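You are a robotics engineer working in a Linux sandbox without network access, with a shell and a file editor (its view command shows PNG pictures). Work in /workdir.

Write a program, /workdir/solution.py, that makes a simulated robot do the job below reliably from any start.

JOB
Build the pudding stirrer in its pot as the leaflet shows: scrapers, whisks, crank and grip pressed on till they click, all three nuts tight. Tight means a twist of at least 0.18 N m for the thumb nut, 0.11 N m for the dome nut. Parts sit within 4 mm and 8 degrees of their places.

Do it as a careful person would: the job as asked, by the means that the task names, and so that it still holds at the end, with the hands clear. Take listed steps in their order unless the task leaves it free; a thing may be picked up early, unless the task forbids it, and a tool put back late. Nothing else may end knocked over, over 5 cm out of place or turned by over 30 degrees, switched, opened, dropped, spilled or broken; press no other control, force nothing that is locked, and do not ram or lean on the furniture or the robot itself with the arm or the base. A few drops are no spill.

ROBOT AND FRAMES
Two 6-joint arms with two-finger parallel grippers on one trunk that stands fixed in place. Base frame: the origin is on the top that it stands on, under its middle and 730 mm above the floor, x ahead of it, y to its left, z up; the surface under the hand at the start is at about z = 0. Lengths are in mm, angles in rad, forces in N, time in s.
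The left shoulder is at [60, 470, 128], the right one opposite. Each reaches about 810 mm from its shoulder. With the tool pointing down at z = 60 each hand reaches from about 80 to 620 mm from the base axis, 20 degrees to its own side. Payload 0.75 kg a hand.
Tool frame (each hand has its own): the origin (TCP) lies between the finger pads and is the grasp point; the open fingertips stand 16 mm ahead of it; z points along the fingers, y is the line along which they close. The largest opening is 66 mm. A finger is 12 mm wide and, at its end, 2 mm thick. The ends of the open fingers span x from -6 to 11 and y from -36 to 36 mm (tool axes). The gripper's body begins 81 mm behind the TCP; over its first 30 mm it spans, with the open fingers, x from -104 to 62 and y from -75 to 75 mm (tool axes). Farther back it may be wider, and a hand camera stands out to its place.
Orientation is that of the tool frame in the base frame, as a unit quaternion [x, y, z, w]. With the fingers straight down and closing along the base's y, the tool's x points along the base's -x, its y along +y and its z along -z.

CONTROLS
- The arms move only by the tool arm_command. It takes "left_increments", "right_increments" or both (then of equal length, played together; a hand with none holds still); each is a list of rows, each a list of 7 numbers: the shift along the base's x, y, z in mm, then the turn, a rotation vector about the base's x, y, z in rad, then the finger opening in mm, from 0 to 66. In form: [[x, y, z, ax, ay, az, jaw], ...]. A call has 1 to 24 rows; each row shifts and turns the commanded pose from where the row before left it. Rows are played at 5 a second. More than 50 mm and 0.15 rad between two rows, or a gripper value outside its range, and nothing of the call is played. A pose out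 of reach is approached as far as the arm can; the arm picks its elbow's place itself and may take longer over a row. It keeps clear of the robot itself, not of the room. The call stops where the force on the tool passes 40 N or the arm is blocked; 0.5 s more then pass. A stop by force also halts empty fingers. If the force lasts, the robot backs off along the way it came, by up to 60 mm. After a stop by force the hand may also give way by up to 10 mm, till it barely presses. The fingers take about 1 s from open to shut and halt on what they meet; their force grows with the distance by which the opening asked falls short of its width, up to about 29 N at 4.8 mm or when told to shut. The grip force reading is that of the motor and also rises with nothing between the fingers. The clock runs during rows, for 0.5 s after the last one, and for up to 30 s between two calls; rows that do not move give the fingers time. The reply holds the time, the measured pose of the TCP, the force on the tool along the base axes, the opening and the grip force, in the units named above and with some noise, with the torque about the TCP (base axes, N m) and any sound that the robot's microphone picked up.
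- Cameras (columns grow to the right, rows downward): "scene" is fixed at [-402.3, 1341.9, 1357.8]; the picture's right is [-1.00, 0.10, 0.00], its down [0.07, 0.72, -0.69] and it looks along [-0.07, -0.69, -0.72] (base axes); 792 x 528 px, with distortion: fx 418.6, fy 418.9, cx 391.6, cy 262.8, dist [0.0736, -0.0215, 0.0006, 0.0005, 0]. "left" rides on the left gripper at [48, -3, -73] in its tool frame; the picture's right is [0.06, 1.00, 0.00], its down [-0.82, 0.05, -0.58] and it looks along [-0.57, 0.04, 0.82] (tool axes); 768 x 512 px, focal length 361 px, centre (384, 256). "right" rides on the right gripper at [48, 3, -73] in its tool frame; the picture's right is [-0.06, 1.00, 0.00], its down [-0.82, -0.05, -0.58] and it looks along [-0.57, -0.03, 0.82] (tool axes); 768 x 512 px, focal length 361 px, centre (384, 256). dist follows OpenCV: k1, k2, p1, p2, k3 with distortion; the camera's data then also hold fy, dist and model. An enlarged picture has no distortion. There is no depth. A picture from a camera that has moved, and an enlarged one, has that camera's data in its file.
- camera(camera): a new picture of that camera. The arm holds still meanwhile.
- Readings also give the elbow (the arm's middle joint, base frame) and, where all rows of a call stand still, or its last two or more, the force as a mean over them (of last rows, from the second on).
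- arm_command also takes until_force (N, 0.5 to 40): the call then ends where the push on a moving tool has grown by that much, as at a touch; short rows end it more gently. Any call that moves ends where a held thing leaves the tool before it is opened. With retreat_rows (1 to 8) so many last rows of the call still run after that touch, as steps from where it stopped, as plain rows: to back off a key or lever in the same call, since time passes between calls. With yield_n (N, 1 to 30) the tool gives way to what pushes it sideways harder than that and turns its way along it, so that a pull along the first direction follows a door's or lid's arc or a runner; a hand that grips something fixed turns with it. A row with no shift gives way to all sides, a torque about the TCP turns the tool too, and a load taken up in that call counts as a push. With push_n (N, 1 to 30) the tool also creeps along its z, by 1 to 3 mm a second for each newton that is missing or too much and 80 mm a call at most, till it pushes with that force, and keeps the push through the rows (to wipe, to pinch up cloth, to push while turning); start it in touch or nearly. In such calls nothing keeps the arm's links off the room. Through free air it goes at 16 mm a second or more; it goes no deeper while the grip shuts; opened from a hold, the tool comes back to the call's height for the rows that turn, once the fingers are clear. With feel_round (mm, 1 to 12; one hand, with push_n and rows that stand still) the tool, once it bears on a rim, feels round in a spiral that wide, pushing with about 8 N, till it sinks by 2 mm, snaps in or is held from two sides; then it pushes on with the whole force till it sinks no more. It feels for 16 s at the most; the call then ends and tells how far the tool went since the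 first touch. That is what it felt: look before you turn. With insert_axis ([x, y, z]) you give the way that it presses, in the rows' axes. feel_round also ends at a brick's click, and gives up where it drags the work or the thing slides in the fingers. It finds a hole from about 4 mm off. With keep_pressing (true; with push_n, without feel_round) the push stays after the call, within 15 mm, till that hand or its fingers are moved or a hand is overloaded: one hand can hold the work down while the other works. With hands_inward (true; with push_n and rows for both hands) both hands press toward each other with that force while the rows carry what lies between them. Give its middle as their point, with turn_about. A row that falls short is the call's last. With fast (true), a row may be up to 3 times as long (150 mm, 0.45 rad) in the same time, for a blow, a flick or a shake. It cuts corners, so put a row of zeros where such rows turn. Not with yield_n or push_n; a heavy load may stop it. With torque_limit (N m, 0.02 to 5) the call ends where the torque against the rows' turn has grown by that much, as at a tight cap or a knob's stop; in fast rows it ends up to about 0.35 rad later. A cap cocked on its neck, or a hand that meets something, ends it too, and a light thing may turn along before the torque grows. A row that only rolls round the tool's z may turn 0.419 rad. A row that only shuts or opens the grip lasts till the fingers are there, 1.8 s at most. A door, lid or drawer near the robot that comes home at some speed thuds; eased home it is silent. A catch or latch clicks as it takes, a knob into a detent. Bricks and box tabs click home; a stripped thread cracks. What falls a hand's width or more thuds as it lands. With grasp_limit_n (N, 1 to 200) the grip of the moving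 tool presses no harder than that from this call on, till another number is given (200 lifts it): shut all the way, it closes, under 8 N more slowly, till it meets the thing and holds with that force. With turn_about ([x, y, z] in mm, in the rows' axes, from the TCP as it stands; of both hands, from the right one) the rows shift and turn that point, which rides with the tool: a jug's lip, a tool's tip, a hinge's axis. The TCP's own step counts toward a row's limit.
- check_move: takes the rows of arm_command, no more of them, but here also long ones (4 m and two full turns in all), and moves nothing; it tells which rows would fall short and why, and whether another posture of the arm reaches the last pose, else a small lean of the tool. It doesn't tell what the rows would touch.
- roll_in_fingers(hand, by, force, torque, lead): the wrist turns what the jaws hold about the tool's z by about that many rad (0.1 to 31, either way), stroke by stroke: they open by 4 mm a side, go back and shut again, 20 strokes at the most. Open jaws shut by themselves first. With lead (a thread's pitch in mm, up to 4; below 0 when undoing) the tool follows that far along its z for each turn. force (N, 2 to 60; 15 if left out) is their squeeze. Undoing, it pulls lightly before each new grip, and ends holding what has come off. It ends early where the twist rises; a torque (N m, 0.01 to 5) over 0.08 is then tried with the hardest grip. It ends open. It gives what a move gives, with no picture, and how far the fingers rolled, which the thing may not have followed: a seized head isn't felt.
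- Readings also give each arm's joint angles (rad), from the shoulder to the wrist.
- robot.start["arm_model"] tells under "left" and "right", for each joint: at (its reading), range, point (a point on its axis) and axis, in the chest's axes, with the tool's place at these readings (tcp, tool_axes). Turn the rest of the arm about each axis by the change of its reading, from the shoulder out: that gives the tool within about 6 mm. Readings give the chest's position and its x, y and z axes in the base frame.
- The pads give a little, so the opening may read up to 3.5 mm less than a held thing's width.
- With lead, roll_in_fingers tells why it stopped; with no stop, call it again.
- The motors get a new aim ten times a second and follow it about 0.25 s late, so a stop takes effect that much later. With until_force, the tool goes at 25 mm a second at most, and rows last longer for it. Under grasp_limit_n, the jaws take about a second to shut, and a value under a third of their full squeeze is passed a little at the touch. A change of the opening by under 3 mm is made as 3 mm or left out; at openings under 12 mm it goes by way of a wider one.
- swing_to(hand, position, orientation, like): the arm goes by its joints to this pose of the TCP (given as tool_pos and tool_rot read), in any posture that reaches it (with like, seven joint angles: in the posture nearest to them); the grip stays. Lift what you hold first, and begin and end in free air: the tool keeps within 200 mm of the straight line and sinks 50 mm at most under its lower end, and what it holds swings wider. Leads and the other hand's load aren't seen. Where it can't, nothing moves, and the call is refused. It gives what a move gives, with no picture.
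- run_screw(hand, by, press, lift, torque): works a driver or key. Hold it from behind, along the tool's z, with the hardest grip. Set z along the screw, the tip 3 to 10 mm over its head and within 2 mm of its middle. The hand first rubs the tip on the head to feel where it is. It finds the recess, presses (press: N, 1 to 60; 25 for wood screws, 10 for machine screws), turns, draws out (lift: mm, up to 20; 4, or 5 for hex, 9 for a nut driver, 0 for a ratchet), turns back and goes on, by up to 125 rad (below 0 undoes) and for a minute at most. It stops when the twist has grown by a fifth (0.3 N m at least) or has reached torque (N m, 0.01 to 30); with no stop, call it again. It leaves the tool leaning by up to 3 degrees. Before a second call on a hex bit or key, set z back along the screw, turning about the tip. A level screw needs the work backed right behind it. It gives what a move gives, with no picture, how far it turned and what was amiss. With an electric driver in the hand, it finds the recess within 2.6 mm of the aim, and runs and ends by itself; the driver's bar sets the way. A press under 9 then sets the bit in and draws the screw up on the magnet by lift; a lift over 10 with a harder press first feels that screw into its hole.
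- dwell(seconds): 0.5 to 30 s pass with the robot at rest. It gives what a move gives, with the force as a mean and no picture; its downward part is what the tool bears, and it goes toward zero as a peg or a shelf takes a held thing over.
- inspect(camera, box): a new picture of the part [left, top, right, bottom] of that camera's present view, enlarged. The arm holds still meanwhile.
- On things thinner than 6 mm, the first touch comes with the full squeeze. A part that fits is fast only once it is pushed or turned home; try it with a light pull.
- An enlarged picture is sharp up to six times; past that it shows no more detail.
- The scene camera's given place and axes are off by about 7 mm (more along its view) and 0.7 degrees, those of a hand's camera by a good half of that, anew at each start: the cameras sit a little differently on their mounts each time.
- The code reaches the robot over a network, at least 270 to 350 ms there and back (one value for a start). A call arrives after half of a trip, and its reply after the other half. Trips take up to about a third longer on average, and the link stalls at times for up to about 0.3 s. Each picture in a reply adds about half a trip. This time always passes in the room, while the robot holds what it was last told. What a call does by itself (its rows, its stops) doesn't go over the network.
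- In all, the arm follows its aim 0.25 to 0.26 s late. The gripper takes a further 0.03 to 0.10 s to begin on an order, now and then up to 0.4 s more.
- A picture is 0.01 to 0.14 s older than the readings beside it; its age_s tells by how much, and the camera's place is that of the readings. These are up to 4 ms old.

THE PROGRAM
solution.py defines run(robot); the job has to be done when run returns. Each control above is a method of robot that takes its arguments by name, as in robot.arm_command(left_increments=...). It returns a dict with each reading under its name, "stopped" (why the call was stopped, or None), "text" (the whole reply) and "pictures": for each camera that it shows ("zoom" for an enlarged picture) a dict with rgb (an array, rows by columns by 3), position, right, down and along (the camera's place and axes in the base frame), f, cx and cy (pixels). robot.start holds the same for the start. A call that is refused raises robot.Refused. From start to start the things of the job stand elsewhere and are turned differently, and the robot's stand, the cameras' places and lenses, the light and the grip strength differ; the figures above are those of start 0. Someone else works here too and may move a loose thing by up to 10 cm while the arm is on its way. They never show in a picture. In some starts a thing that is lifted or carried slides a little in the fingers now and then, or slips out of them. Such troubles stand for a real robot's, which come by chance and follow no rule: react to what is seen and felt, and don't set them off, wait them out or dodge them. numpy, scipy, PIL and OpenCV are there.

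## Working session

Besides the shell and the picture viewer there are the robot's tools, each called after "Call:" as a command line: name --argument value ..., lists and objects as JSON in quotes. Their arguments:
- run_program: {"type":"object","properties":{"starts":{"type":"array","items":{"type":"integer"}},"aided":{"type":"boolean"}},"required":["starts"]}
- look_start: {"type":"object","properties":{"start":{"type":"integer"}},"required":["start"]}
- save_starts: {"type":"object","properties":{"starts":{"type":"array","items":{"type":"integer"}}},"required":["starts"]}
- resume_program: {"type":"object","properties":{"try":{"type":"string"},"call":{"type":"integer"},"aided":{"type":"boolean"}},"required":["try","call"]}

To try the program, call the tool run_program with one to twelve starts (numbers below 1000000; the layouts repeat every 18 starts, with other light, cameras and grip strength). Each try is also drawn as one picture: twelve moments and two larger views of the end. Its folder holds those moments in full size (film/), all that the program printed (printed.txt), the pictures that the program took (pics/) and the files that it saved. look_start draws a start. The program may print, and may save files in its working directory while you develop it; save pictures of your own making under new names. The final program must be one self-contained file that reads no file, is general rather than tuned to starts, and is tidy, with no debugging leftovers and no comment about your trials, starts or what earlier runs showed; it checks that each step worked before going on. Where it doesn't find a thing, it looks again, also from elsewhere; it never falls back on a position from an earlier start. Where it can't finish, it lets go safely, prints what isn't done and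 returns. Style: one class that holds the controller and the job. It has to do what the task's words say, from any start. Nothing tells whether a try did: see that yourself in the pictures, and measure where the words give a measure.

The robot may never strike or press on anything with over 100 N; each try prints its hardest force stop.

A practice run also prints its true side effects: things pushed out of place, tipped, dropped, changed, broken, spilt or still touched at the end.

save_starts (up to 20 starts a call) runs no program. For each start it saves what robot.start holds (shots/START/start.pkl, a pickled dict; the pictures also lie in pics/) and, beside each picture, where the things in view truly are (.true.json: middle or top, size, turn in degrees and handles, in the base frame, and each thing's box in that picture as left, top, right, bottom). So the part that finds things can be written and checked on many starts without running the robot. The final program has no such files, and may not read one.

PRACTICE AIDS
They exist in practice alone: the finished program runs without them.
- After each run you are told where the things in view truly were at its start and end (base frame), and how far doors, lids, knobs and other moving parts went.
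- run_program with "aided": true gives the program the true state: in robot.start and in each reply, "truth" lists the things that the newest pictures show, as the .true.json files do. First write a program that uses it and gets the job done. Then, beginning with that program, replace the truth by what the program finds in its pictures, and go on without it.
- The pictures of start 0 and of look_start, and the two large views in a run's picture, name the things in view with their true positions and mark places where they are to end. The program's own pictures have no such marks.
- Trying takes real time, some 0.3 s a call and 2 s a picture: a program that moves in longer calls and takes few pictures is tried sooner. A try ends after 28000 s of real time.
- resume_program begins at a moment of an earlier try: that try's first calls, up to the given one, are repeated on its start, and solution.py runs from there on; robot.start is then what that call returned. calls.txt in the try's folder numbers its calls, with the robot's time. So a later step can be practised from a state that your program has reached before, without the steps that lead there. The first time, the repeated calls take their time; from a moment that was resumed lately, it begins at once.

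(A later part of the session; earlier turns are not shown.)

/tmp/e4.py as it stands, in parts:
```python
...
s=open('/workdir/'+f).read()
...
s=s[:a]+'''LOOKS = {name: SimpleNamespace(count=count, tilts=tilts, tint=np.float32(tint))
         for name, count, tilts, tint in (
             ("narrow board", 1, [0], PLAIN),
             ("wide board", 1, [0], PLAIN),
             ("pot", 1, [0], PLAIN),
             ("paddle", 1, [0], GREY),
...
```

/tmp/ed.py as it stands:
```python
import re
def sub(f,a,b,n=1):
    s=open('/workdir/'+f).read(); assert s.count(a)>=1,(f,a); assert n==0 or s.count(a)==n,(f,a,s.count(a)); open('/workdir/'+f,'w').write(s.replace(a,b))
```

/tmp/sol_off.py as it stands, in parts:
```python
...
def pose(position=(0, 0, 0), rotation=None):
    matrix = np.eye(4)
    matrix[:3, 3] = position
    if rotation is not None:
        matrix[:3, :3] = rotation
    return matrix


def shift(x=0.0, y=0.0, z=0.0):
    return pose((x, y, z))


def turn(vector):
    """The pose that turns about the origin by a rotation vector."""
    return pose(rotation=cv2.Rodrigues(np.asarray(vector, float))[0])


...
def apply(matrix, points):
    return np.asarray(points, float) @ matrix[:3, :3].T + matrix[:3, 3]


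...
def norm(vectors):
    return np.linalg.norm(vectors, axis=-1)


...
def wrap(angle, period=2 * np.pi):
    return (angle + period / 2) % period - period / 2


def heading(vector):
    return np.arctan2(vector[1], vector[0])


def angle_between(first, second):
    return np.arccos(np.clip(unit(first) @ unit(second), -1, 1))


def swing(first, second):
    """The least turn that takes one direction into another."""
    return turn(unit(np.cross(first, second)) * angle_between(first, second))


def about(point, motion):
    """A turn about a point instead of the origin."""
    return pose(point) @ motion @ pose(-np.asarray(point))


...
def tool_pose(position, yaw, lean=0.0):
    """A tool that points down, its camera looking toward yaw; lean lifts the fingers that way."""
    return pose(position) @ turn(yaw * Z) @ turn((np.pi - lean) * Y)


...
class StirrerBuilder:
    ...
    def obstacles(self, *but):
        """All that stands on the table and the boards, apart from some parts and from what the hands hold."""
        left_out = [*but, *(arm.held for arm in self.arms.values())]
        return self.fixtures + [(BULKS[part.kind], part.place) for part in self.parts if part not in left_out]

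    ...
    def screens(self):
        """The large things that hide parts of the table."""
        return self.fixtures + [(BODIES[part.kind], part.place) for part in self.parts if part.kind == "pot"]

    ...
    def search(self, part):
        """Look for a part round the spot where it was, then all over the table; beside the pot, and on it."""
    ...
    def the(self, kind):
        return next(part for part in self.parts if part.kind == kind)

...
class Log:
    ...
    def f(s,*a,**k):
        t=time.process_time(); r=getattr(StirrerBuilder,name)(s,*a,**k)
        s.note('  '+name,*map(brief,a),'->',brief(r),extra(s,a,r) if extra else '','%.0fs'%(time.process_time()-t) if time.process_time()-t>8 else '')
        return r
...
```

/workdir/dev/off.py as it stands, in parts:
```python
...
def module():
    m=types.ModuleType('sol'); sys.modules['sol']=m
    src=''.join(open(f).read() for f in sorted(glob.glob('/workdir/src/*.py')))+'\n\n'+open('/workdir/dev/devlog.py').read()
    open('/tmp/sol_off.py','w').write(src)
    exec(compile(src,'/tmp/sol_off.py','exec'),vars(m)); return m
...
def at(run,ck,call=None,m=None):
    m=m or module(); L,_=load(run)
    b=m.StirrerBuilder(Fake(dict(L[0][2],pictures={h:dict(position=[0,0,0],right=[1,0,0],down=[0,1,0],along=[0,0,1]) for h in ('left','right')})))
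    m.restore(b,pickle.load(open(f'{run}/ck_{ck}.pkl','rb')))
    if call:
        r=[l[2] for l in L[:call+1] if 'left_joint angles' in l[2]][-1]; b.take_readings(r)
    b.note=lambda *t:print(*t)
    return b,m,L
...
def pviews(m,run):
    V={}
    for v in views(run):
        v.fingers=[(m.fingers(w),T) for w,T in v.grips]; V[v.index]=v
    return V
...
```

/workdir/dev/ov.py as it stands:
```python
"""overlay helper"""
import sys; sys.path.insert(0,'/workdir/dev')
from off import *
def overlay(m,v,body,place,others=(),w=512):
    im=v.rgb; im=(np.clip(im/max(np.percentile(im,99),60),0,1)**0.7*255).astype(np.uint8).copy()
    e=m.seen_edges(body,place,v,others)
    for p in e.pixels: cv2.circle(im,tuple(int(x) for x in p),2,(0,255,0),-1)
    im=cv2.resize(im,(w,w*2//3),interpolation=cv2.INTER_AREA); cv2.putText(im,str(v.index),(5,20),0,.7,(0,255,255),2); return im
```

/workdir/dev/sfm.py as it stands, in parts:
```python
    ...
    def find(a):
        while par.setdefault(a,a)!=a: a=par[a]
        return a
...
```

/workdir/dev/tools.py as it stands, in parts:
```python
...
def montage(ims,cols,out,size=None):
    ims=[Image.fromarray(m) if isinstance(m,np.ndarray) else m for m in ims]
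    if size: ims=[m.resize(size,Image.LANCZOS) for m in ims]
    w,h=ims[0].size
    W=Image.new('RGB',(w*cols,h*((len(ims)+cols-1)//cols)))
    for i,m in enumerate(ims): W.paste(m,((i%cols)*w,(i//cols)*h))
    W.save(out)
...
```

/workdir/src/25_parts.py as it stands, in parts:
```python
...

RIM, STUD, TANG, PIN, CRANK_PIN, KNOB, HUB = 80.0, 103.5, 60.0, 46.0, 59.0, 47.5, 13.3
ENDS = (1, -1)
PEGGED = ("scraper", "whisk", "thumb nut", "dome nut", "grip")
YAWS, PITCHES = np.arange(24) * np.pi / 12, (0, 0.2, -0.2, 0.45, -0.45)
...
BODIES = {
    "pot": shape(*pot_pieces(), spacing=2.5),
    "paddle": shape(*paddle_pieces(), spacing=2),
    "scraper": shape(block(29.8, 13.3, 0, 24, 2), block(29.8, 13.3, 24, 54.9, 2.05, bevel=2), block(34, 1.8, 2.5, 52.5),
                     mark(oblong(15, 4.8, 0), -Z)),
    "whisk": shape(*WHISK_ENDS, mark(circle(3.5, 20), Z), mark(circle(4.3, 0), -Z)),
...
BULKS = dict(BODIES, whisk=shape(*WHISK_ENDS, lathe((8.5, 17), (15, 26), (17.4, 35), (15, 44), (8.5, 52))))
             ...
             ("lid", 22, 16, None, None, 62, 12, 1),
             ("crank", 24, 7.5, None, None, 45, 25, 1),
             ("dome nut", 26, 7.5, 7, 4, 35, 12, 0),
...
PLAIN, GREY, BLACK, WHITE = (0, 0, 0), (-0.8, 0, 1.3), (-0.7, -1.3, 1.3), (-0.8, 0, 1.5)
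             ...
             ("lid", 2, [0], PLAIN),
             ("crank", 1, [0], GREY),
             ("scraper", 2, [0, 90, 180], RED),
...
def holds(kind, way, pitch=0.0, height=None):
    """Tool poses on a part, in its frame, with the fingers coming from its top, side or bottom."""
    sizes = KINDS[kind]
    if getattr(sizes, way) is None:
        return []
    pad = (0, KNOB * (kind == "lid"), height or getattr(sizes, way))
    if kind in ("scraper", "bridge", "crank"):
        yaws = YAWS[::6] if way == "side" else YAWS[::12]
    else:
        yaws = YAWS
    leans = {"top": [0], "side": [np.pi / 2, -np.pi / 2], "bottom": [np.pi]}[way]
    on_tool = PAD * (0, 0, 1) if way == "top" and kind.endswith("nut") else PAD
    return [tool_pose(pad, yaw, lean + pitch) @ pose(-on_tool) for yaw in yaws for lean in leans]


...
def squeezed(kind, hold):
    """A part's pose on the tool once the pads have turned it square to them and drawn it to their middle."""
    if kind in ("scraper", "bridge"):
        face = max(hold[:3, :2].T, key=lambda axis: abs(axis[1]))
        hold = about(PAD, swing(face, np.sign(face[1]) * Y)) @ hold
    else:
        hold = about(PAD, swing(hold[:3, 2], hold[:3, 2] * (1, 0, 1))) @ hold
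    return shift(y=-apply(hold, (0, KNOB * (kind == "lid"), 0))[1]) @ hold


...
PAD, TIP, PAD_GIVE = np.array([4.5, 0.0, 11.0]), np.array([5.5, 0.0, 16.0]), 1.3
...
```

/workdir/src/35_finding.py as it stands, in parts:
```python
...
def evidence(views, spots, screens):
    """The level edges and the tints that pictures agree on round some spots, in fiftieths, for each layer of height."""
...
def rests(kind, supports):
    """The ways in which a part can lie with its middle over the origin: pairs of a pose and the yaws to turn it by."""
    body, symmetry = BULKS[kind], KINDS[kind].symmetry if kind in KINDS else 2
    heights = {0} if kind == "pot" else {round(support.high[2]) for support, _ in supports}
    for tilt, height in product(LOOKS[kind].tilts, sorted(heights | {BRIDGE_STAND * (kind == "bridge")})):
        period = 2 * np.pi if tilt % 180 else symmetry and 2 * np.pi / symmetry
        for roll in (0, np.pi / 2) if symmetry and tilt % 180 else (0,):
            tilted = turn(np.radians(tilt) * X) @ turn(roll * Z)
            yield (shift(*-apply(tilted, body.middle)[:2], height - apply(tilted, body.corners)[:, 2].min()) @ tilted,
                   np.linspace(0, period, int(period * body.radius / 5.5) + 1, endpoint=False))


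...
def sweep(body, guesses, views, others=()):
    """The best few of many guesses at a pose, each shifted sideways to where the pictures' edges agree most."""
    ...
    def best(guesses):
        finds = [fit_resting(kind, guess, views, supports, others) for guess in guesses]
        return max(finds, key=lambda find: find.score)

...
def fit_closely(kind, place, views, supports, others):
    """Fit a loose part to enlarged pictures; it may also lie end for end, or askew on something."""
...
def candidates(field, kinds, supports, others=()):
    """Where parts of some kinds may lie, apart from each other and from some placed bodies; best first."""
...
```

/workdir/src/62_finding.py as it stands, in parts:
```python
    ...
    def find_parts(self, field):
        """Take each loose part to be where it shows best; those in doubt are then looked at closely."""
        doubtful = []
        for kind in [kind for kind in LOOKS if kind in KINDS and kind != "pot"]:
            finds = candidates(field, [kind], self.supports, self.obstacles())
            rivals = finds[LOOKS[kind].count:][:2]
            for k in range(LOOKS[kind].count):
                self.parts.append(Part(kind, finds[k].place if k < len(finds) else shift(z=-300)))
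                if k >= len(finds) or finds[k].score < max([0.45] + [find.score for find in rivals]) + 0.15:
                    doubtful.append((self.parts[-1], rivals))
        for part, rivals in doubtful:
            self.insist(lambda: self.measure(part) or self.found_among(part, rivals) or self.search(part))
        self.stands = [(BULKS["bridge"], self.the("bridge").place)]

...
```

```bash
cd /workdir; cat src/70_assembly.py src/90_job.py
```

```text
    # ------------------------------------------------------------ putting parts on

    def way_down(self, hand):
        """Straight down, in the axes in which the robot takes its orders."""
        arm = self.arms[hand]
        motion = np.linalg.solve(jacobian(arm.side, arm.joints + arm.offset), np.r_[-Z @ arm.base[:3, :3], 0, 0, 0])
        return unit(jacobian(arm.side, arm.joints)[:3] @ motion)

    def feel_home(self, hand, seat, force):
        """Feel round for the hole, then push; tells how far over its seat the part is then.

        Where the feeling runs out of time, it leaves the command far from the tool, so that is set anew.
        """
        if self.order(hand, [np.zeros(6)] * 6, push_n=force, feel_round=3.0, insert_axis=self.way_down(hand).tolist()):
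            arm = self.arms[hand]
            here = (np.array(self.reply[hand + name]).tolist() for name in ("_tool_pos", "_tool_rot", "_joint angles"))
            self.take_readings(self.robot.swing_to(hand=hand, **dict(zip(("position", "orientation", "like"), here))))
            arm.lead, arm.axis = np.zeros(6), read_tool(arm, arm.joints)[:3, 2]
        return self.gap(hand, seat)

    def push(self, hand):
        """Bear straight down on what the hand touches, harder and harder till it clicks, and ease off again."""
        arm, count = self.arms[hand], 0
        bend = -jacobian(arm.side, arm.joints + arm.offset)[2] / JOINT_STIFFNESS
        row = 2.5 * jacobian(arm.side, arm.joints) @ bend
        while not self.clicked and arm.force[2] < 31 and count < 24:
            self.order(hand, [row] * 2)
            count += 2
        self.order(hand, [-2 * row] * (count // 2))

    def hover(self, hand, job, seat):
        """Carry the held part to just over where it meets its seat, and measure it there."""
        arm = self.arms[hand]
        sizes, above = KINDS[arm.held.kind], seat @ shift(z=KINDS[arm.held.kind].entry + 4)
        self.arrive(hand, job.guide, shift(z=sizes.clear) @ seat @ inverse(arm.hold))
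        self.measure_held(hand)
        if sizes.clear > sizes.entry + 20:
            self.move(hand, shift(z=12) @ above @ inverse(arm.hold), step=8)
        for _ in range(3):
            self.settle(hand, above @ inverse(arm.hold), arm.hold[:3, 3], across=0.6, tries=8)
            if self.measure_held(hand, known=True) < 0.8:
                break

    def slide_on(self, hand, job, seat, loose=2.5):
        """Let the held part down onto its seat; where it catches, feel for the way in."""
        self.hover(hand, job, seat)
        self.slide_down(hand, seat, loose)

    def slide_down(self, hand, seat, loose):
        if self.lower(hand, seat) > loose and self.feel_home(hand, seat, 8) > loose + 1:
            raise Trouble(f"the {self.arms[hand].held.kind} does not go down onto its seat")

    def stand_in_pot(self, hand, job, seat):
        """Let the held paddle down into the pot, and centre it once more just over the bottom."""
        self.hover(hand, job, seat)
        self.lower(hand, shift(z=18) @ seat, 0.0)
        self.measure_held(hand, known=True)
        hold = self.arms[hand].hold
        self.settle(hand, shift(z=4) @ seat @ inverse(hold), hold[:3, 3], across=0.6)
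        self.lower(hand, seat)

    def clip_on(self, hand, job, seat):
        """Push the held part onto its peg, where it should click."""
        arm = self.arms[hand]
        entered = KINDS[arm.held.kind].entry - 8
        self.hover(hand, job, seat)
        if self.lower(hand, seat) > entered:
            self.feel_home(hand, seat, 25)
        if not self.clicked:
            if self.gap(hand, seat) > entered or norm((self.tool(hand) @ arm.hold - seat)[:2, 3]) > 5:
                raise Trouble(f"the {arm.held.kind} has missed its peg")
            self.push(hand)

    def thread_on(self, hand, job, seat):
        """Set the held nut on the start of its thread."""
        self.slide_on(hand, job, seat, KINDS[self.arms[hand].held.kind].entry - 2.5)

    def centre_shaft(self, hand, job, seat):
        """Put the held bush over the shaft where that stands, and draw it to the hole in the bridge."""
        over_shaft = shift(*(apply(self.the("paddle").place, (0, 0, 120)) - seat[:3, 3])[:2]) @ seat
        self.hover(hand, job, over_shaft)
        self.slide_down(hand, shift(z=22) @ over_shaft, 2.5)
        if self.gap(hand, seat) > 12:
            self.settle(hand, shift(z=15) @ seat @ inverse(self.arms[hand].hold), tries=2)
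        self.slide_down(hand, seat, 2.5)

    def lay_on_rim(self, hand, job, seat):
        """Lay the held lid on the pot. Let go of on the bridge's edge, it would tip in, so it is looked at first."""
        self.hover(hand, job, seat)
        if 2.5 < self.lower(hand, seat) < 8:
            self.feel_home(hand, seat, 8)
        self.measure_held(hand, known=True)
        if not self.sits_right(self.arms[hand].held, seat, 4.5):
            raise Trouble("the lid does not go down onto the rim")

    def sits_right(self, part, seat, loose):
        """Whether a part is on a seat, or at most so far over it, by the poses last measured."""
        off = inverse(seat) @ part.place
        twist = abs(heading(off[:3, 0])) if KINDS[part.kind].symmetry else 0.0
        return (norm(off[:2, 3]) < 3.6 and -1 - loose < off[2, 3] < loose and twist < 0.12
                and angle_between(off[:3, 2], Z) < (0.07 if loose < 4 else 0.2))

    def check_seat(self, part, job, seat):
        """See that a part sits on its seat; where it seems not to, its base may have been moved along with it."""
        aim, found = job.base.place @ seat, self.measure(part)
        if found and norm((part.place - aim)[:2, 3]) < 1.5 and self.sits_right(part, aim, job.loose):
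            return
        self.locate(job.guide)
        before, aim = aim, job.base.place @ seat
        if not found:
            part.place = shift(*(aim - before)[:2, 3]) @ part.place
        if not found or not self.sits_right(part, aim, job.loose):
            self.locate(part)
            if not self.sits_right(part, aim, job.loose):
                raise Trouble(f"the {part.kind} does not sit right")

    def put_on(self, part, job):
        """Fetch a part, put it on a seat and see that it sits there."""
        self.locate(job.guide)
        hand, seat = self.fetch(part, job)
        self.clicked = False
        job.method(hand, job, job.base.place @ seat)
        self.let_go(hand)
        if self.clicked:
            part.place = job.base.place @ seat
        else:
            self.check_seat(part, job, seat)
        part.base, part.seat = job.base, seat
        self.put(part, part.place)

    def press_home(self, part):
        """Press a part down with the fingertips till it clicks, unless it has done so."""
        if self.clicked:
            return
        self.locate(part)
        height, opening = (HUB, 15.0) if part.kind == "crank" else (BODIES[part.kind].high[2], 2.0)
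        top = apply(part.place, (0, 0, height))
        hand, tool = self.easiest_of([tool_pose(top, yaw, lean) @ pose(-TIP) for yaw in YAWS for lean in (0, 0.15)],
                                     opening, self.obstacles(part))
        self.park(OTHER[hand])
        self.arms[hand].jaw = opening
        self.arrive(hand, part, tool @ shift(z=-45))
        self.move(hand, shift(z=16) @ tool, step=12)
        self.settle(hand, shift(z=4) @ tool, TIP, across=0.7, tries=8)
        self.move(hand, shift(z=-3) @ tool, step=2, until_force=6)
        self.push(hand)
        self.let_go(hand, 0)
        if not self.clicked:
            raise Trouble(f"the {part.kind} has not clicked")

    # ------------------------------------------------------------ nuts

    def twist(self, hand):
        """The torque that the wrist turns a nut on with, its own friction included."""
        return -self.arms[hand].axis @ self.reply[hand + "_ft_torque"]

    def roll(self, hand, angle, step=0.14, sink=0.0, **options):
        """Turn the wrist alone, clockwise from above, while the hand sinks; tells whether nothing stopped it."""
        count = int(abs(angle) / step) + 1
        row = np.r_[sink * self.way_down(hand), angle * self.arms[hand].axis] / count
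        return self.order(hand, [row] * count, **options)

    def wind(self, hand, wound):
        """Turn the free wrist to an angle. A wobble on the way shows how far the commanded axis was mistaken."""
        arm = self.arms[hand]
        angle = arm.side * arm.joints[5] - wound
        for part in [angle / 2] * 2 if abs(angle) > 4 else [angle]:
            before, rolled = read_tool(arm, arm.joints)[:3, 2], turn(part * arm.axis)[:3, :3]
            self.roll(hand, part, 0.35, fast=True)
            if abs(part) > 1.5:
                wobble = read_tool(arm, arm.joints)[:3, 2] - before
                arm.axis = unit(arm.axis + rolled @ np.linalg.lstsq(rolled - np.eye(3), wobble, rcond=0.1)[0])

    def regrip(self, hand, nut, wound, aside=0.0):
        """Open the fingers round a nut, wind the wrist back, see where the nut is and take it."""
        arm, body = self.arms[hand], BODIES[nut.kind]
        self.set_jaw(hand, KINDS[nut.kind].width + 14)
        if (self.tool(hand) - nut.place)[2, 3] < TIP[2] + 2:
            self.move(hand, shift(z=4) @ self.tool(hand))
        self.wind(hand, wound)
        view = self.close_up(hand, body, nut.place)
        place, score = fit_shape(body, pose(nut.place[:3, 3]), [view], self.neighbours(nut), 3.0, THREADED)
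        if score < LIKELY:
            raise Trouble(f"the {nut.kind} is not where it should be")
        self.put(nut, place)
        tool = self.tool(hand)
        upright = swing(tool[:3, 2], -Z) @ pose(rotation=tool[:3, :3])
        goal = pose(place[:3, 3]) @ upright @ shift(-aside, 0, -NUT_DEPTH)
        if norm((goal - tool)[:3, 3]) > 1.8 or norm(rotation_between(tool, goal)) > 0.025:
            self.settle(hand, goal, PAD, 0.8, 0.8, 4)
            self.slacken(hand)
        self.set_jaw(hand, 0.0)
        if abs(arm.width + PAD_GIVE - KINDS[nut.kind].width) > 4:
            raise Trouble(f"the fingers have not got hold of the {nut.kind}")

    def pull_tight(self, hand, nut, torque):
        """Turn a nut on in small steps; tells whether it has taken this torque beyond the wrist's friction."""
        self.regrip(hand, nut, 2.0, 4.0)
        twists = [0.0, 0.0]
        while (len(twists) < 32 and min(twists[-2:]) < 1.65 * torque + WRIST_FRICTION
               and self.roll(hand, 0.03, torque_limit=0.3)):
            twists.append(self.twist(hand))
        return sorted(twists)[-2] > torque + WRIST_FRICTION

    def tighten(self, hand, nut, seat, torque):
        """Run a nut down its thread, stroke by stroke, and pull it tight.

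        Till the thread has caught, the nut would rise with the hand, so that bears down a little.
        """
        arm = self.arms[hand]
        tool = tool_pose(nut.place[:3, 3] + NUT_DEPTH * Z, heading((nut.place - arm.base)[:3, 3]))
        arm.jaw = KINDS[nut.kind].width + 14
        self.travel(hand, shift(z=40) @ tool, alone=False)
        self.move(hand, shift(z=25) @ tool, step=12)
        self.slacken(hand)
        self.wind(hand, -2.7)
        for stroke in range(24):
            self.regrip(hand, nut, 2.7)
            gap, height = (nut.place - nut.base.place @ seat)[2, 3], self.tool(hand)[2, 3]
            if stroke == 0 and gap > 4:
                self.roll(hand, 0.0, sink=2.0)
            stopped = not self.roll(hand, 5.4, 0.14 if gap > 2.5 else 0.06, 0.9, torque_limit=0.1)
            risen = self.tool(hand)[2, 3] - height
            if risen > 1.2 and gap > 4:
                self.move(hand, shift(z=-risen - 1) @ self.tool(hand), step=1, until_force=8)
                self.slacken(hand)
            if gap < 2.5 and (stopped or gap < 0) and self.pull_tight(hand, nut, torque):
                return self.let_go(hand, 14)
        raise Trouble(f"the {nut.kind} does not get tight")

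    def tighten_thumb_nut(self, nut):
        self.locate(nut.base)
        self.locate(nut)
        hand = min(HANDS, key=lambda each: self.distance(each, nut.place[:3, 3]))
        self.park(OTHER[hand])
        self.tighten(hand, nut, shift(z=RIM + 12), THUMB_NUT_TWIST)

    def tighten_dome_nut(self, nut):
        """The shaft would turn with the nut, so one hand holds the crank's pin meanwhile."""
        crank, options = nut.base, []
        self.locate(crank)
        self.locate(nut)
        pin, over_nut = apply(crank.place, (CRANK_PIN, 0, 25)), tool_pose(nut.place[:3, 3] + (NUT_DEPTH - 7) * Z, 0)
        for hand, yaw, lean in product(HANDS, YAWS, (1.0, 1.2, 1.4)):
            tool = tool_pose(pin, yaw, lean) @ pose(-PAD)
            turning = tool_pose(over_nut[:3, 3], heading((over_nut - self.arms[OTHER[hand]].base)[:3, 3]))
            options.append((self.effort(hand, tool, tool @ shift(z=-45))
                            + self.effort(OTHER[hand], turning, shift(z=40) @ turning), hand, tool))
        best = self.easiest(options, 26, self.obstacles(crank) + self.supports + [(ROLLING_HAND, over_nut)])
        if best is None:
            raise Trouble("no hand can hold the crank")
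        _, hand, tool = best
        self.park(OTHER[hand])
        self.arms[hand].jaw = 26
        self.arrive(hand, crank, tool @ shift(z=-45))
        self.close_in(hand, tool)
        if not 4 < self.arms[hand].width < 10:
            raise Trouble("the fingers have not got hold of the crank's pin")
        self.tighten(OTHER[hand], nut, shift(z=HUB), DOME_NUT_TWIST)
        self.let_go(hand, 18)
        self.park(hand)

    def square_crank(self, pot, crank, grip):
        """Turn the crank by its grip till it lies along the bridge."""
        for _ in range(6):
            self.locate(pot)
            self.locate(crank)
            error = wrap(heading(pot.place[:3, 0]) - heading(crank.place[:3, 0]))
            if abs(error) < 0.05:
                return
            error = np.clip(error + 0.01 * np.sign(error), -0.7, 0.7)
            tools = [grip.place @ grasp for pitch in PITCHES[:3] for grasp in holds("grip", "top", pitch)]
            hand, tool = self.easiest_of(tools, 45, self.obstacles(grip, crank))
            arc = [about(crank.place[:3, 3], turn(share * error * Z)) for share in np.arange(1, 7) / 6]
            self.park(OTHER[hand])
            self.arms[hand].jaw = 45
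            self.arrive(hand, crank, tool @ shift(z=-45))
            self.close_in(hand, tool)
            tool = self.tool(hand)
            self.move(hand, *[motion @ tool for motion in arc], step=4, rest=2)
            for _ in range(3):
                if norm((arc[-1] @ tool - self.tool(hand))[:2, 3]) > 1:
                    self.move(hand, arc[-1] @ tool, step=2, rest=2)
            before, after = (heading(apply(each, PAD) - crank.place[:3, 3]) for each in (tool, self.tool(hand)))
            self.put(crank, crank.place @ turn((after - before) * Z))
            self.let_go(hand, 16)
        raise Trouble("the crank does not lie along the bridge")

    # ------------------------------------------------------------ the pot

    def pot_track(self, pot, goal):
        """The room that the pot takes on its way to a goal; there, its handles also bar what is under them."""
        way = goal - pot.place[:3, 3]
        return [(POT_ROOM if k < 5 else POT_SHADOW, pose(k / 5 * way) @ pot.place) for k in range(6)]

    def in_the_way(self, pot, goal):
        """The loose parts that the pot would touch on its way to a goal, or leave no room to take."""
        track = self.pot_track(pot, goal)
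        return [part for part in self.parts if part is not pot and part.kind not in ("paddle", "bridge") and (
            clearance(BULKS[part.kind], part.place, track, 10) < 10
            or clearance(BULKS[part.kind], part.place, track[-1:], 32) < 32)]

    def plan_pot(self, pot):
        """The spot to draw the pot to, so that both hands can work over it."""
        found = []
        for x, y in product(range(175, 311, 15), range(-70, 71, 10)):
            cost = -x / 80
            for hand, arm in self.arms.items():
                yaw = heading((x, y) - arm.base[:2, 3])
                cost += self.effort(hand, tool_pose((x, y, 195), yaw))
                cost += min(self.effort(hand, tool_pose((x, y - TANG * arm.side, 135), yaw)), 4) * (hand == "right") / 2
            found.append((cost, np.array([x, y, pot.place[2, 3]])))
        best = (np.inf, None)
        for cost, goal in sorted(found, key=lambda item: item[0]):
            if cost < best[0] and all(clearance(POT_ROOM, place, self.grounds[1:] + self.fixtures, 8) >= 8
                                      for _, place in self.pot_track(pot, goal)):
                best = min(best, (cost + 1.2 * len(self.in_the_way(pot, goal)), goal), key=lambda item: item[0])
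        if best[1] is None:
            raise Trouble("there is no spot for the pot within reach of both hands")
        return best[1]

    def clear_track(self, pot, goal):
        for part in self.in_the_way(pot, goal):
            hand = self.holder(part) or self.pick(part)
            self.set_down(hand, hand, self.pot_track(pot, goal))

    def drag(self, hand, goal):
        """Draw what the hand holds over the table. The soft arm trails, so it is led on in parts and then eased."""
        self.move(hand, goal, step=6)
        led = np.zeros(2)
        for _ in range(4):
            behind = (goal - self.tool(hand))[:2, 3]
            if norm(behind) > 6:
                self.move(hand, shift(*0.5 * behind) @ self.tool(hand), step=4)
                led += 0.5 * behind
        self.move(hand, shift(*-0.8 * (led + (goal - self.tool(hand))[:2, 3])) @ self.tool(hand), step=6)

    def draw_pot(self, pot, goal):
        """Pinch the pot's wall and slide it over the table to a goal."""
        for near in (14, 16, 22, 30):
            self.locate(pot)
            way = (goal - pot.place[:3, 3]) * (1, 1, 0)
            if norm(way) < near:
                return
            self.clear_track(pot, goal)
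            options, ahead = [], heading(way) if norm(way) > 40 else np.pi
            for hand, (extra, along), end, lean in product(HANDS, ((0, ahead), (3, ahead + np.pi)), ENDS, PITCHES):
                wall = pot.place[:3, 3] + 83 * level(along) + 67 * Z
                tool = tool_pose(wall, along + end * np.pi / 2, lean) @ pose(-PAD)
                options.append((extra + self.effort(hand, tool, tool @ shift(z=-45), pose(way) @ tool), hand, tool))
            best = self.easiest(options, 30, self.obstacles(pot))
            if best is None:
                raise Trouble("no hand can draw the pot")
            _, hand, tool = best
            self.park(OTHER[hand])
            self.arms[hand].jaw = 30
            self.arrive(hand, pot, tool @ shift(z=-45))
            self.close_in(hand, tool)
            start = self.tool(hand)
            self.drag(hand, pose(way) @ tool)
            self.put(pot, shift(*(self.tool(hand) - start)[:2, 3]) @ pot.place)
            self.let_go(hand, 26)
        raise Trouble("the pot does not follow the hand")

    # ------------------------------------------------------------ the job

    def the(self, kind):
        return next(part for part in self.parts if part.kind == kind)

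    def insist(self, step, *arguments):
        """Do a step; after trouble, draw back and do it again."""
        for attempt in range(ATTEMPTS):
            self.mishaps = min(attempt, 3)
            try:
                return step(*arguments)
            except (Trouble, self.robot.Refused) as trouble:
                self.note(trouble)
                self.draw_back(keep=attempt % 2 == 0)
        raise Trouble("it went wrong too often")

    def install(self, part, job):
        """Put a part on its seat, unless it is there already, and make it fast."""
        if not part.base:
            self.put_on(part, job)
        if job.fasten:
            job.fasten(part)
        part.done = True

    def fit(self, kind, base, seats, method, fasten=None, guide=None, loose=2.0):
        """Fit a part of some kind to a free one of the seats on a base.

        The guide shows where that is; loose is how far over its seat the part may rest till it is made fast.
        """
        middle = BODIES[kind].middle
        taken = [apply(part.seat, middle) for part in self.parts if part.kind == kind and part.done]
        seats = [seat for seat in seats if all(norm(apply(seat, middle) - spot) > 25 for spot in taken)]
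        spare = [part for part in self.parts if part.kind == kind and not part.done]
        job = SimpleNamespace(base=base, seats=seats, method=method, fasten=fasten, guide=guide or base, loose=loose)
        self.insist(self.install, max(spare, key=lambda part: part.place[2, 3]), job)

    def steps(self):
        """The steps of the job in the leaflet's order, each with its name."""
        pot, paddle, bridge, crank, grip = map(self.the, ("pot", "paddle", "bridge", "crank", "grip"))
        tangs = turned("scraper", [shift(TANG * end, 0, 5) for end in ENDS])
        pins = turned("whisk", [shift(0, PIN * end, 5) for end in ENDS])
        studs = turned("thumb nut", [shift(STUD * end, 0, RIM + 12) for end in ENDS])
        halves = [turn(angle * Z) @ shift(0, 1, 74.5) for angle in (0, np.pi)]
        yield "pot", lambda: self.insist(self.draw_pot, pot, self.plan_pot(pot))
        yield "paddle", lambda: self.fit("paddle", pot, [shift(z=4.5)], self.stand_in_pot, loose=3.0)
        for _ in ENDS:
            yield "scraper", lambda: self.fit("scraper", paddle, tangs, self.clip_on, self.press_home, loose=14.0)
        for _ in ENDS:
            yield "whisk", lambda: self.fit("whisk", paddle, pins, self.clip_on, self.press_home, loose=11.0)
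        yield "bridge", lambda: self.fit("bridge", pot, turned("bridge", [shift(z=RIM)]), self.slide_on)
        yield "bush", lambda: (self.insist(self.locate, paddle),
                               self.fit("bush", bridge, turned("bush", [shift(z=1)]), self.centre_shaft, guide=pot))
        for _ in ENDS:
            yield "thumb nut", lambda: self.fit("thumb nut", pot, studs, self.thread_on, self.tighten_thumb_nut,
                                                loose=10.0)
        yield "lid", lambda: (self.insist(self.locate, pot), self.insist(self.locate, paddle),
                              self.fit("lid", pot, halves, self.lay_on_rim))
        yield "lid", lambda: self.fit("lid", pot, halves, self.lay_on_rim)
        yield "crank", lambda: self.fit("crank", paddle, [shift(z=97.2)], lambda *at: self.slide_on(*at, 4.5),
                                        self.press_home, pot, 5.0)
        yield "dome nut", lambda: self.fit("dome nut", crank, turned("dome nut", [shift(z=HUB)]), self.thread_on,
                                           self.tighten_dome_nut, loose=12.0)
        yield "grip", lambda: self.fit("grip", crank, turned("grip", [shift(CRANK_PIN, 0, 7.8)]), self.clip_on,
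                                       self.press_home, loose=16.0)
        yield "crank's turn", lambda: self.insist(self.square_crank, pot, crank, grip)

    def build(self):
        """Do the whole job. Where a step cannot be finished, let go and tell what is left."""
        left = [("everything", None)]
        try:
            self.survey(self.calibrate())
            left = list(self.steps())
            while left:
                left[0][1]()
                self.note(f"{left.pop(0)[0]}: done")
        except Exception as trouble:
            self.note(trouble)
        self.draw_back(keep=False)
        self.note("not done: " + ", ".join(name for name, _ in left) if left else "the stirrer is built")


def run(robot):
    StirrerBuilder(robot).build()
```

```bash
cd /workdir; cat > /tmp/e2.py <<'E'
import sys; sys.path.insert(0,'/tmp')
from ed import sub
sub('src/25_parts.py','''RIM, STUD, TANG, PIN, CRANK_PIN, KNOB, HUB = 80.0, 103.5, 60.0, 46.0, 59.0, 47.5, 13.3
''','''RIM, STUD, TANG, PIN, KNOB = 80.0, 103.5, 60.0, 46.0, 47.5
HUB, CRANK_PIN, CRANK_BAR = 13.3, 59.0, (41.0, 0.0, 3.9)
''')
sub('src/25_parts.py','''("crank", 24, 7.5, None, None, 45, 25, 1)''','''("crank", 24, 7.5, 3.9, 3.9, 45, 25, 1)''')
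sub('src/25_parts.py','''("crank", 1, [0], GREY)''','''("crank", 1, [0, 90, -90, 180], GREY)''')
sub('src/25_parts.py','''    pad = (0, KNOB * (kind == "lid"), height or getattr(sizes, way))
    if kind in''','''    pad = CRANK_BAR if kind == "crank" and way != "top" else (0, KNOB * (kind == "lid"), height or getattr(sizes, way))
    if kind == "crank" and way == "side":
        return [tool_pose(pad, yaw, np.pi / 2) @ turn(end * np.pi / 2 * Z) @ turn(pitch * Y) @ pose(-PAD)
                for yaw in YAWS[6::12] for end in ENDS]
    if kind in''')
sub('src/25_parts.py','''    if kind in ("scraper", "bridge"):
        face = max(hold[:3, :2].T, key=lambda axis: abs(axis[1]))
        hold = about(PAD, swing(face, np.sign(face[1]) * Y)) @ hold
    else:
        hold = about(PAD, swing(hold[:3, 2], hold[:3, 2] * (1, 0, 1))) @ hold
    return shift(y=-apply(hold, (0, KNOB * (kind == "lid"), 0))[1]) @ hold
''','''    by_bar = kind == "crank" and hold[2, 2] > -0.5
    if by_bar or kind in ("scraper", "bridge"):
        face = max(hold[:3, :3].T, key=lambda axis: abs(axis[1]))
        hold = about(PAD, swing(face, np.sign(face[1]) * Y)) @ hold
    else:
        hold = about(PAD, swing(hold[:3, 2], hold[:3, 2] * (1, 0, 1))) @ hold
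    return shift(y=-apply(hold, CRANK_BAR if by_bar else (0, KNOB * (kind == "lid"), 0))[1]) @ hold
''')
sub('src/35_finding.py','''        for roll in (0, np.pi / 2) if symmetry and tilt % 180 else (0,):
            tilted = turn(np.radians(tilt) * X) @ turn(roll * Z)
''','''        for roll in (0, np.pi / 2) if symmetry == 2 and tilt % 180 else (0,):
            tips = np.linspace(-0.3, 0.3, 21) if kind == "crank" else [0]
            tilted = max((turn(tip * Y) @ turn(np.radians(tilt) * X) @ turn(roll * Z) for tip in tips),
                         key=lambda each: apply(each, body.corners - body.middle)[:, 2].min())
''')
E
cp -r src /tmp/src_before_crank; python3 /tmp/e2.py; grep -n -B3 -A6 "slipped out" src/50_controller.py
cat > /tmp/c1.py <<'E'
import sys,time; sys.path.insert(0,'/workdir/dev')
from ov import *
import glob
m=module()
for run in sys.argv[1:]:
    b,_,L=at(run,'s0',m=m); V=pviews(m,run)
    cr=b.the('crank'); true=cr.place
    # survey views, levelled by the change of the arm's base
    vs=[v for v in V.values() if v.tag=='full' and v.f<400]
    spots=np.array([s for s in b.spots() if s[0]>50])
    t=time.time(); field=m.evidence(vs,spots,b.screens())
    others=[(m.BULKS[p.kind],p.place) for p in b.parts if p.kind in ('pot','paddle','bridge','lid')]+b.fixtures
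    t=time.time(); F=m.candidates(field,['crank'],b.supports,others)
    desc=lambda p:'d %.0f tilt %.0f dyaw %.0f'%(np.linalg.norm(m.apply(p,m.BODIES['crank'].middle)-m.apply(true,m.BODIES['crank'].middle)),np.degrees(m.angle_between(p[:3,2],m.Z)),np.degrees(m.wrap(m.heading(p[:3,0])-m.heading(true[:3,0]))))
    print(run,'%.0fs'%(time.time()-t),[('%.2f'%f.score,desc(f.place)) for f in F[:3]])
    for l in open(run+'/out.txt'):
        g=re.search(r'close crank \[([\d, ]+)\] (\S+) at \[([^\]]+)\].*yaw (\S+)',l)
        if g:
            true=m.pose(np.array(g[3].split(),float))@m.turn(np.radians(float(g[4]))*m.Z)
            t=time.time(); p,s=m.fit_closely('crank',true,[V[int(i)] for i in g[1].split(',')],b.supports,())
            print('   close was',g[2],'now %.2f'%s,desc(p),'%.1fs'%(time.time()-t))
E
python3 /tmp/c1.py runs/051_start1014 runs/051_start1015 runs/051_start1016 runs/051_start1017 runs/051_start1018
```

```text
134-                part, arm.held = arm.held, None
135-                part.place = self.tool(hand) @ arm.hold
136-                part.place = shift(z=-afloat(part.kind, part.place, self.supports)) @ part.place
137:                raise Trouble(f"the {part.kind} has slipped out of the fingers")
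138-            if stopped and not options:
139-                raise Trouble(stopped)
140-            if stopped:
141-                return False
142-        return True
143-
runs/051_start1014 13s [('0.99', 'd 1 tilt 3 dyaw -0'), ('0.80', 'd 296 tilt 59 dyaw 171'), ('0.43', 'd 1000 tilt 96 dyaw -92')]
   close was 0.84 now 0.84 d 0 tilt 0 dyaw 0 1.9s
runs/051_start1015 11s [('1.04', 'd 3 tilt 1 dyaw -0'), ('0.49', 'd 145 tilt 161 dyaw 95'), ('0.36', 'd 510 tilt 164 dyaw -12')]
   close was 0.78 now 0.78 d 0 tilt 0 dyaw -0 2.0s
runs/051_start1016 15s [('1.03', 'd 1 tilt 2 dyaw -0'), ('0.68', 'd 654 tilt 85 dyaw -150'), ('0.53', 'd 296 tilt 91 dyaw -96')]
   close was 0.82 now 0.82 d 0 tilt 0 dyaw 0 2.5s
runs/051_start1017 15s [('1.01', 'd 1 tilt 1 dyaw 0'), ('0.57', 'd 130 tilt 168 dyaw 90'), ('0.45', 'd 181 tilt 160 dyaw -118')]
   close was 0.79 now 0.78 d 0 tilt 0 dyaw -0 2.5s
runs/051_start1018 16s [('1.05', 'd 1 tilt 4 dyaw 0'), ('0.72', 'd 532 tilt 168 dyaw -17'), ('0.48', 'd 167 tilt 156 dyaw -18')]
   close was 0.80 now 0.80 d 0 tilt 0 dyaw -0 3.0s
   close was 0.15 now 0.21 d 3 tilt 5 dyaw -2 2.9s
   close was 0.22 now 0.68 d 16 tilt 90 dyaw 1 3.0s
   close was 0.25 now 0.68 d 15 tilt 90 dyaw 0 3.1s
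   close was 0.22 now 0.69 d 12 tilt 90 dyaw 2 2.9s
   close was 0.23 now 0.66 d 16 tilt 90 dyaw -1 2.9s
   close was 0.29 now 0.44 d 5 tilt 51 dyaw -177 6.9s
   close was 0.23 now 0.43 d 12 tilt 50 dyaw -11 7.0s
   close was 0.25 now 0.69 d 13 tilt 90 dyaw 0 3.0s
   close was 0.16 now 0.24 d 18 tilt 75 dyaw 2 2.9s
   close was 0.20 now 0.23 d 2 tilt 4 dyaw 0 3.0s
   close was 0.22 now 0.70 d 15 tilt 90 dyaw 0 2.8s
   close was 0.20 now 0.21 d 2 tilt 7 dyaw -0 7.1s
   close was 0.14 now 0.16 d 8 tilt 87 dyaw -9 6.8s
   close was 0.19 now 0.70 d 15 tilt 90 dyaw 177 3.2s
   close was 0.21 now 0.44 d 11 tilt 50 dyaw 175 7.1s
   close was 0.19 now 0.67 d 17 tilt 90 dyaw 178 2.7s
   close was 0.27 now 0.42 d 4 tilt 51 dyaw 3 6.9s
   close was 0.20 now 0.70 d 13 tilt 90 dyaw 178 2.9s
   close was 0.16 now 0.19 d 5 tilt 15 dyaw 2 2.9s
   close was 0.21 now 0.66 d 14 tilt 91 dyaw 5 6.7s
   close was 0.24 now 0.70 d 13 tilt 90 dyaw 4 2.9s
   close was 0.17 now 0.66 d 14 tilt 90 dyaw 174 2.7s
   close was 0.24 now 0.43 d 7 tilt 50 dyaw 180 6.4s
   close was 0.21 now 0.70 d 18 tilt 90 dyaw 1 2.6s
   close was 0.27 now 0.51 d 5 tilt 51 dyaw 180 6.8s
   close was 0.18 now 0.68 d 14 tilt 90 dyaw 175 3.0s
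   close was 0.17 now 0.42 d 32 tilt 51 dyaw 173 6.6s
   close was 0.16 now 0.19 d 4 tilt 17 dyaw 2 2.8s
   close was 0.28 now 0.70 d 14 tilt 90 dyaw 0 2.9s
   close was 0.17 now 0.69 d 17 tilt 90 dyaw 4 2.7s
   close was 0.16 now 0.21 d 4 tilt 5 dyaw 3 7.0s
   close was 0.19 now 0.69 d 13 tilt 90 dyaw 6 2.9s
   close was 0.26 now 0.39 d 9 tilt 50 dyaw -5 7.1s
   close was 0.19 now 0.69 d 13 tilt 90 dyaw 176 2.8s
   close was 0.31 now 0.40 d 3 tilt 49 dyaw 6 7.3s
   close was 0.20 now 0.67 d 13 tilt 90 dyaw 178 3.2s
   close was 0.16 now 0.19 d 5 tilt 16 dyaw 2 2.8s
   close was 0.20 now 0.67 d 16 tilt 91 dyaw 8 2.9s
   close was 0.20 now 0.69 d 13 tilt 90 dyaw 2 2.9s
   close was 0.20 now 0.69 d 15 tilt 90 dyaw 9 2.6s
   close was 0.20 now 0.65 d 14 tilt 91 dyaw 174 2.8s
   close was 0.27 now 0.32 d 5 tilt 51 dyaw -177 7.0s
   close was 0.17 now 0.69 d 12 tilt 90 dyaw 175 2.9s/tmp/sol_off.py:847: RuntimeWarning: Mean of empty slice.
  spot, steps = middles.mean(0), np.array(list(product(np.arange(-14, 15, 2), np.arange(-14, 15, 2), [0])))
numpy/_core/_methods.py:144: RuntimeWarning: invalid value encountered in scalar divide
  ret = ret.dtype.type(ret / rcount)
Traceback (most recent call last):
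  File "/tmp/c1.py", line 20, in <module>
    t=time.time(); p,s=m.fit_closely('crank',true,[V[int(i)] for i in g[1].split(',')],b.supports,())
                       ~~~~~~~~~~~~~^^^^^^^^^^^^^^^^^^^^^^^^^^^^^^^^^^^^^^^^^^^^^^^^^^^^^^^^^^^^^^^^^
  File "/tmp/sol_off.py", line 2399, in fit_closely
    p,sc=_closely(kind,place,views,*a); b=BODIES[kind]
         ~~~~~~~~^^^^^^^^^^^^^^^^^^^^^
  File "/tmp/sol_off.py", line 2391, in g
    if not DEV: return f(*a,**k)
                       ~^^^^^^^^
  File "/tmp/sol_off.py", line 970, in fit_closely
    finds, tilts = [fit_loose(kind, place, views, supports, others)], LOOKS[kind].tilts
                    ~~~~~~~~~^^^^^^^^^^^^^^^^^^^^^^^^^^^^^^^^^^^^^^
  File "/tmp/sol_off.py", line 2391, in g
    if not DEV: return f(*a,**k)
                       ~^^^^^^^^
  File "/tmp/sol_off.py", line 953, in fit_loose
    find = best([place, about(spot, turn(np.pi * Z)) @ place, *sweep(BODIES[kind], lying, views)])
                                                               ~~~~~^^^^^^^^^^^^^^^^^^^^^^^^^^^^
  File "/tmp/sol_off.py", line 850, in sweep
    scale, centre = view.f / norm(spot - view.pose[:3, 3]), project(view, spot)
                                                            ~~~~~~~^^^^^^^^^^^^
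  File "/tmp/sol_off.py", line 192, in project
    local = apply(inverse(view.pose), points)
  File "/tmp/sol_off.py", line 53, in apply
    return np.asarray(points, float) @ matrix[:3, :3].T + matrix[:3, 3]
           ~~~~~~~~~~~~~~~~~~~~~~~~~~^~~~~~~~~~~~~~~~~~
ValueError: matmul: Input operand 0 does not have enough dimensions (has 0, gufunc core with signature (n?,k),(k,m?)->(n?,m?) requires 1)
```

```bash
cd /workdir; cat > /tmp/e3.py <<'E'
import sys; sys.path.insert(0,'/tmp')
from ed import sub
sub('src/35_finding.py','''    find = best([place, about(spot, turn(np.pi * Z)) @ place, *sweep(BODIES[kind], lying, views)])
''','''    find = best([place, about(spot, turn(np.pi * Z)) @ place, *(sweep(BODIES[kind], lying, views) if lying else ())])
''')
sub('src/62_finding.py','''        """Take each loose part to be where it shows best; those in doubt are then looked at closely."""
''','''        """Take each loose part to be where it shows best; those in doubt are then looked at closely.

        From afar, other pale parts can pass for a crank that has fallen over, so that is left to a search.
        """
''')
sub('src/62_finding.py','''            finds = candidates(field, [kind], self.supports, self.obstacles())
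''','''            finds = [find for find in candidates(field, [kind], self.supports, self.obstacles())
                     if kind != "crank" or find.place[2, 2] > 0.9]
''')
E
python3 /tmp/e3.py; sed -i 's/^    for l in open(run+.\/out.txt.):/    for l in list(open(run+"\/out.txt")) if "1018" not in run else []:/' /tmp/c1.py; python3 /tmp/c1.py runs/050_start* runs/051_start1019 runs/051_start1020 runs/048_start*
```

```text
runs/050_start1006 17s [('0.99', 'd 2 tilt 2 dyaw -0'), ('0.66', 'd 554 tilt 74 dyaw 174'), ('0.47', 'd 106 tilt 163 dyaw 78')]
   close was 0.80 now 0.80 d 0 tilt 1 dyaw -0 2.7s
runs/050_start1007 18s [('0.96', 'd 3 tilt 2 dyaw 0'), ('0.53', 'd 174 tilt 163 dyaw -17'), ('0.43', 'd 464 tilt 167 dyaw 64')]
   close was 0.79 now 0.79 d 0 tilt 1 dyaw 0 2.9s
runs/050_start1008 18s [('1.03', 'd 1 tilt 0 dyaw 0'), ('0.50', 'd 758 tilt 168 dyaw 171'), ('0.41', 'd 180 tilt 158 dyaw 145')]
   close was 0.82 now 0.82 d 0 tilt 0 dyaw 0 2.7s
runs/050_start1009 19s [('1.09', 'd 1 tilt 0 dyaw -0'), ('0.80', 'd 292 tilt 63 dyaw -2'), ('0.38', 'd 167 tilt 160 dyaw -149')]
   close was 0.76 now 0.76 d 0 tilt 0 dyaw 0 2.8s
runs/050_start1010 16s [('0.95', 'd 3 tilt 3 dyaw -0'), ('0.79', 'd 534 tilt 6 dyaw 175'), ('0.78', 'd 292 tilt 60 dyaw 179')]
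   close was 0.80 now 0.80 d 0 tilt 0 dyaw 0 2.9s
runs/050_start1011 17s [('1.05', 'd 1 tilt 1 dyaw 0'), ('0.64', 'd 37 tilt 162 dyaw 49')]
   close was 0.70 now 0.70 d 0 tilt 1 dyaw -0 3.0s
runs/050_start1012 18s [('1.08', 'd 1 tilt 0 dyaw 0'), ('0.79', 'd 546 tilt 73 dyaw 1'), ('0.64', 'd 294 tilt 57 dyaw -4')]
   close was 0.78 now 0.78 d 0 tilt 0 dyaw -0 2.8s
runs/050_start1013 17s [('1.00', 'd 1 tilt 3 dyaw -0'), ('0.57', 'd 131 tilt 165 dyaw 93'), ('0.49', 'd 262 tilt 109 dyaw -179')]
   close was 0.79 now 0.79 d 0 tilt 0 dyaw 0 2.7s
runs/051_start1019 15s [('1.07', 'd 0 tilt 1 dyaw -0'), ('0.60', 'd 521 tilt 92 dyaw -13'), ('0.40', 'd 142 tilt 163 dyaw 167')]
   close was 0.74 now 0.74 d 0 tilt 0 dyaw -0 2.9s
runs/051_start1020 19s [('0.96', 'd 1 tilt 1 dyaw -0'), ('0.48', 'd 129 tilt 92 dyaw 159'), ('0.34', 'd 165 tilt 161 dyaw -122')]
   close was 0.82 now 0.82 d 0 tilt 0 dyaw -0 2.8s
runs/048_start1000 18s [('1.01', 'd 0 tilt 1 dyaw 0'), ('0.56', 'd 636 tilt 92 dyaw 121'), ('0.50', 'd 115 tilt 161 dyaw -177')]
   close was 0.72 now 0.73 d 0 tilt 0 dyaw 0 2.8s
runs/048_start1001 16s [('1.03', 'd 0 tilt 4 dyaw -0'), ('0.68', 'd 312 tilt 91 dyaw 92'), ('0.65', 'd 551 tilt 155 dyaw 175')]
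   close was 0.85 now 0.85 d 0 tilt 0 dyaw 0 2.8s
runs/048_start1002 15s [('0.94', 'd 1 tilt 3 dyaw -0'), ('0.53', 'd 293 tilt 85 dyaw 79'), ('0.47', 'd 102 tilt 95 dyaw 12')]
   close was 0.80 now 0.80 d 0 tilt 0 dyaw -0 2.6s
runs/048_start1003 16s [('0.94', 'd 0 tilt 3 dyaw 0'), ('0.52', 'd 119 tilt 2 dyaw 89'), ('0.49', 'd 132 tilt 80 dyaw 179')]
   close was 0.83 now 0.84 d 0 tilt 0 dyaw 0 2.5s
runs/048_start1004 14s [('0.99', 'd 1 tilt 2 dyaw 0'), ('0.52', 'd 418 tilt 69 dyaw 86'), ('0.50', 'd 556 tilt 4 dyaw 175')]
   close was 0.74 now 0.74 d 0 tilt 0 dyaw 0 2.8s
runs/048_start1005 20s [('1.12', 'd 1 tilt 1 dyaw 0'), ('0.57', 'd 460 tilt 96 dyaw 88'), ('0.55', 'd 775 tilt 89 dyaw 64')]
   close was 0.83 now 0.83 d 0 tilt 0 dyaw 0 2.8s
runs/048_start202 20s [('1.00', 'd 3 tilt 1 dyaw 0'), ('0.73', 'd 538 tilt 155 dyaw -16'), ('0.55', 'd 663 tilt 169 dyaw 178')]
   close was 0.81 now 0.81 d 0 tilt 1 dyaw -0 2.5s
runs/048_start207 15s [('0.97', 'd 1 tilt 3 dyaw 0'), ('0.50', 'd 713 tilt 101 dyaw -61'), ('0.42', 'd 109 tilt 169 dyaw 163')]
   close was 0.75 now 0.75 d 0 tilt 0 dyaw -0 2.6s
```

```bash
cd /workdir; cat > /tmp/c2.py <<'E'
import sys,time; sys.path.insert(0,'/workdir/dev')
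from ov import *
m=module(); run='runs/051_start1018'
b,_,L=at(run,'s12',m=m); V=pviews(m,run); ims=[]; seen=[]
print('stand',b.stands[0][1][:3,3])
for l in open(run+'/out.txt'):
    g=re.search(r'close crank \[([\d, ]+)\] (\S+) at \[([^\]]+)\].*yaw (\S+)',l)
    if g:
        true=m.pose(np.array(g[3].split(),float))@m.turn(np.radians(float(g[4]))*m.Z); mid=m.apply(true,m.BODIES['crank'].middle)
        if any(np.linalg.norm(mid-s)<40 for s in seen) or mid[2]>60: continue
        seen.append(mid); vs=[V[int(i)] for i in g[1].split(',')]
        p,s=m.fit_closely('crank',true,vs,b.supports,()); print(g[1],'%.2f'%s,mid,np.degrees(m.angle_between(p[:3,2],m.Z)))
        ims+=[overlay(m,v,m.BODIES['crank'],p,w=384) for v in vs[:2]]
montage(ims,4,'pics/m1.png')
E
python3 /tmp/c2.py
```

```text
stand [ 362.48 -239.83   18.67]
337, 338, 339 0.80 [ 292.36 -338.15   28.49] 0.10515248038284133
345, 346, 347 0.21 [ 298.64 -226.48   33.45] 5.3831249382071364
352, 353, 354 0.68 [ 345.32 -210.68   28.27] 90.09531243193693
394, 395, 396 0.44 [547.91 135.5   21.65] 50.82420654190089
421, 422, 423 0.24 [ 628.89 -242.57   29.5 ] 75.10593940438405
442, 443, 444 0.21 [ 392.99 -191.85   25.05] 7.014953323136712
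594, 595, 596 0.42 [534.75 178.83  31.6 ] 51.179960890016226
782, 783, 784 0.17 [ 371.79 -249.04   17.2 ] 88.1153930764565
```

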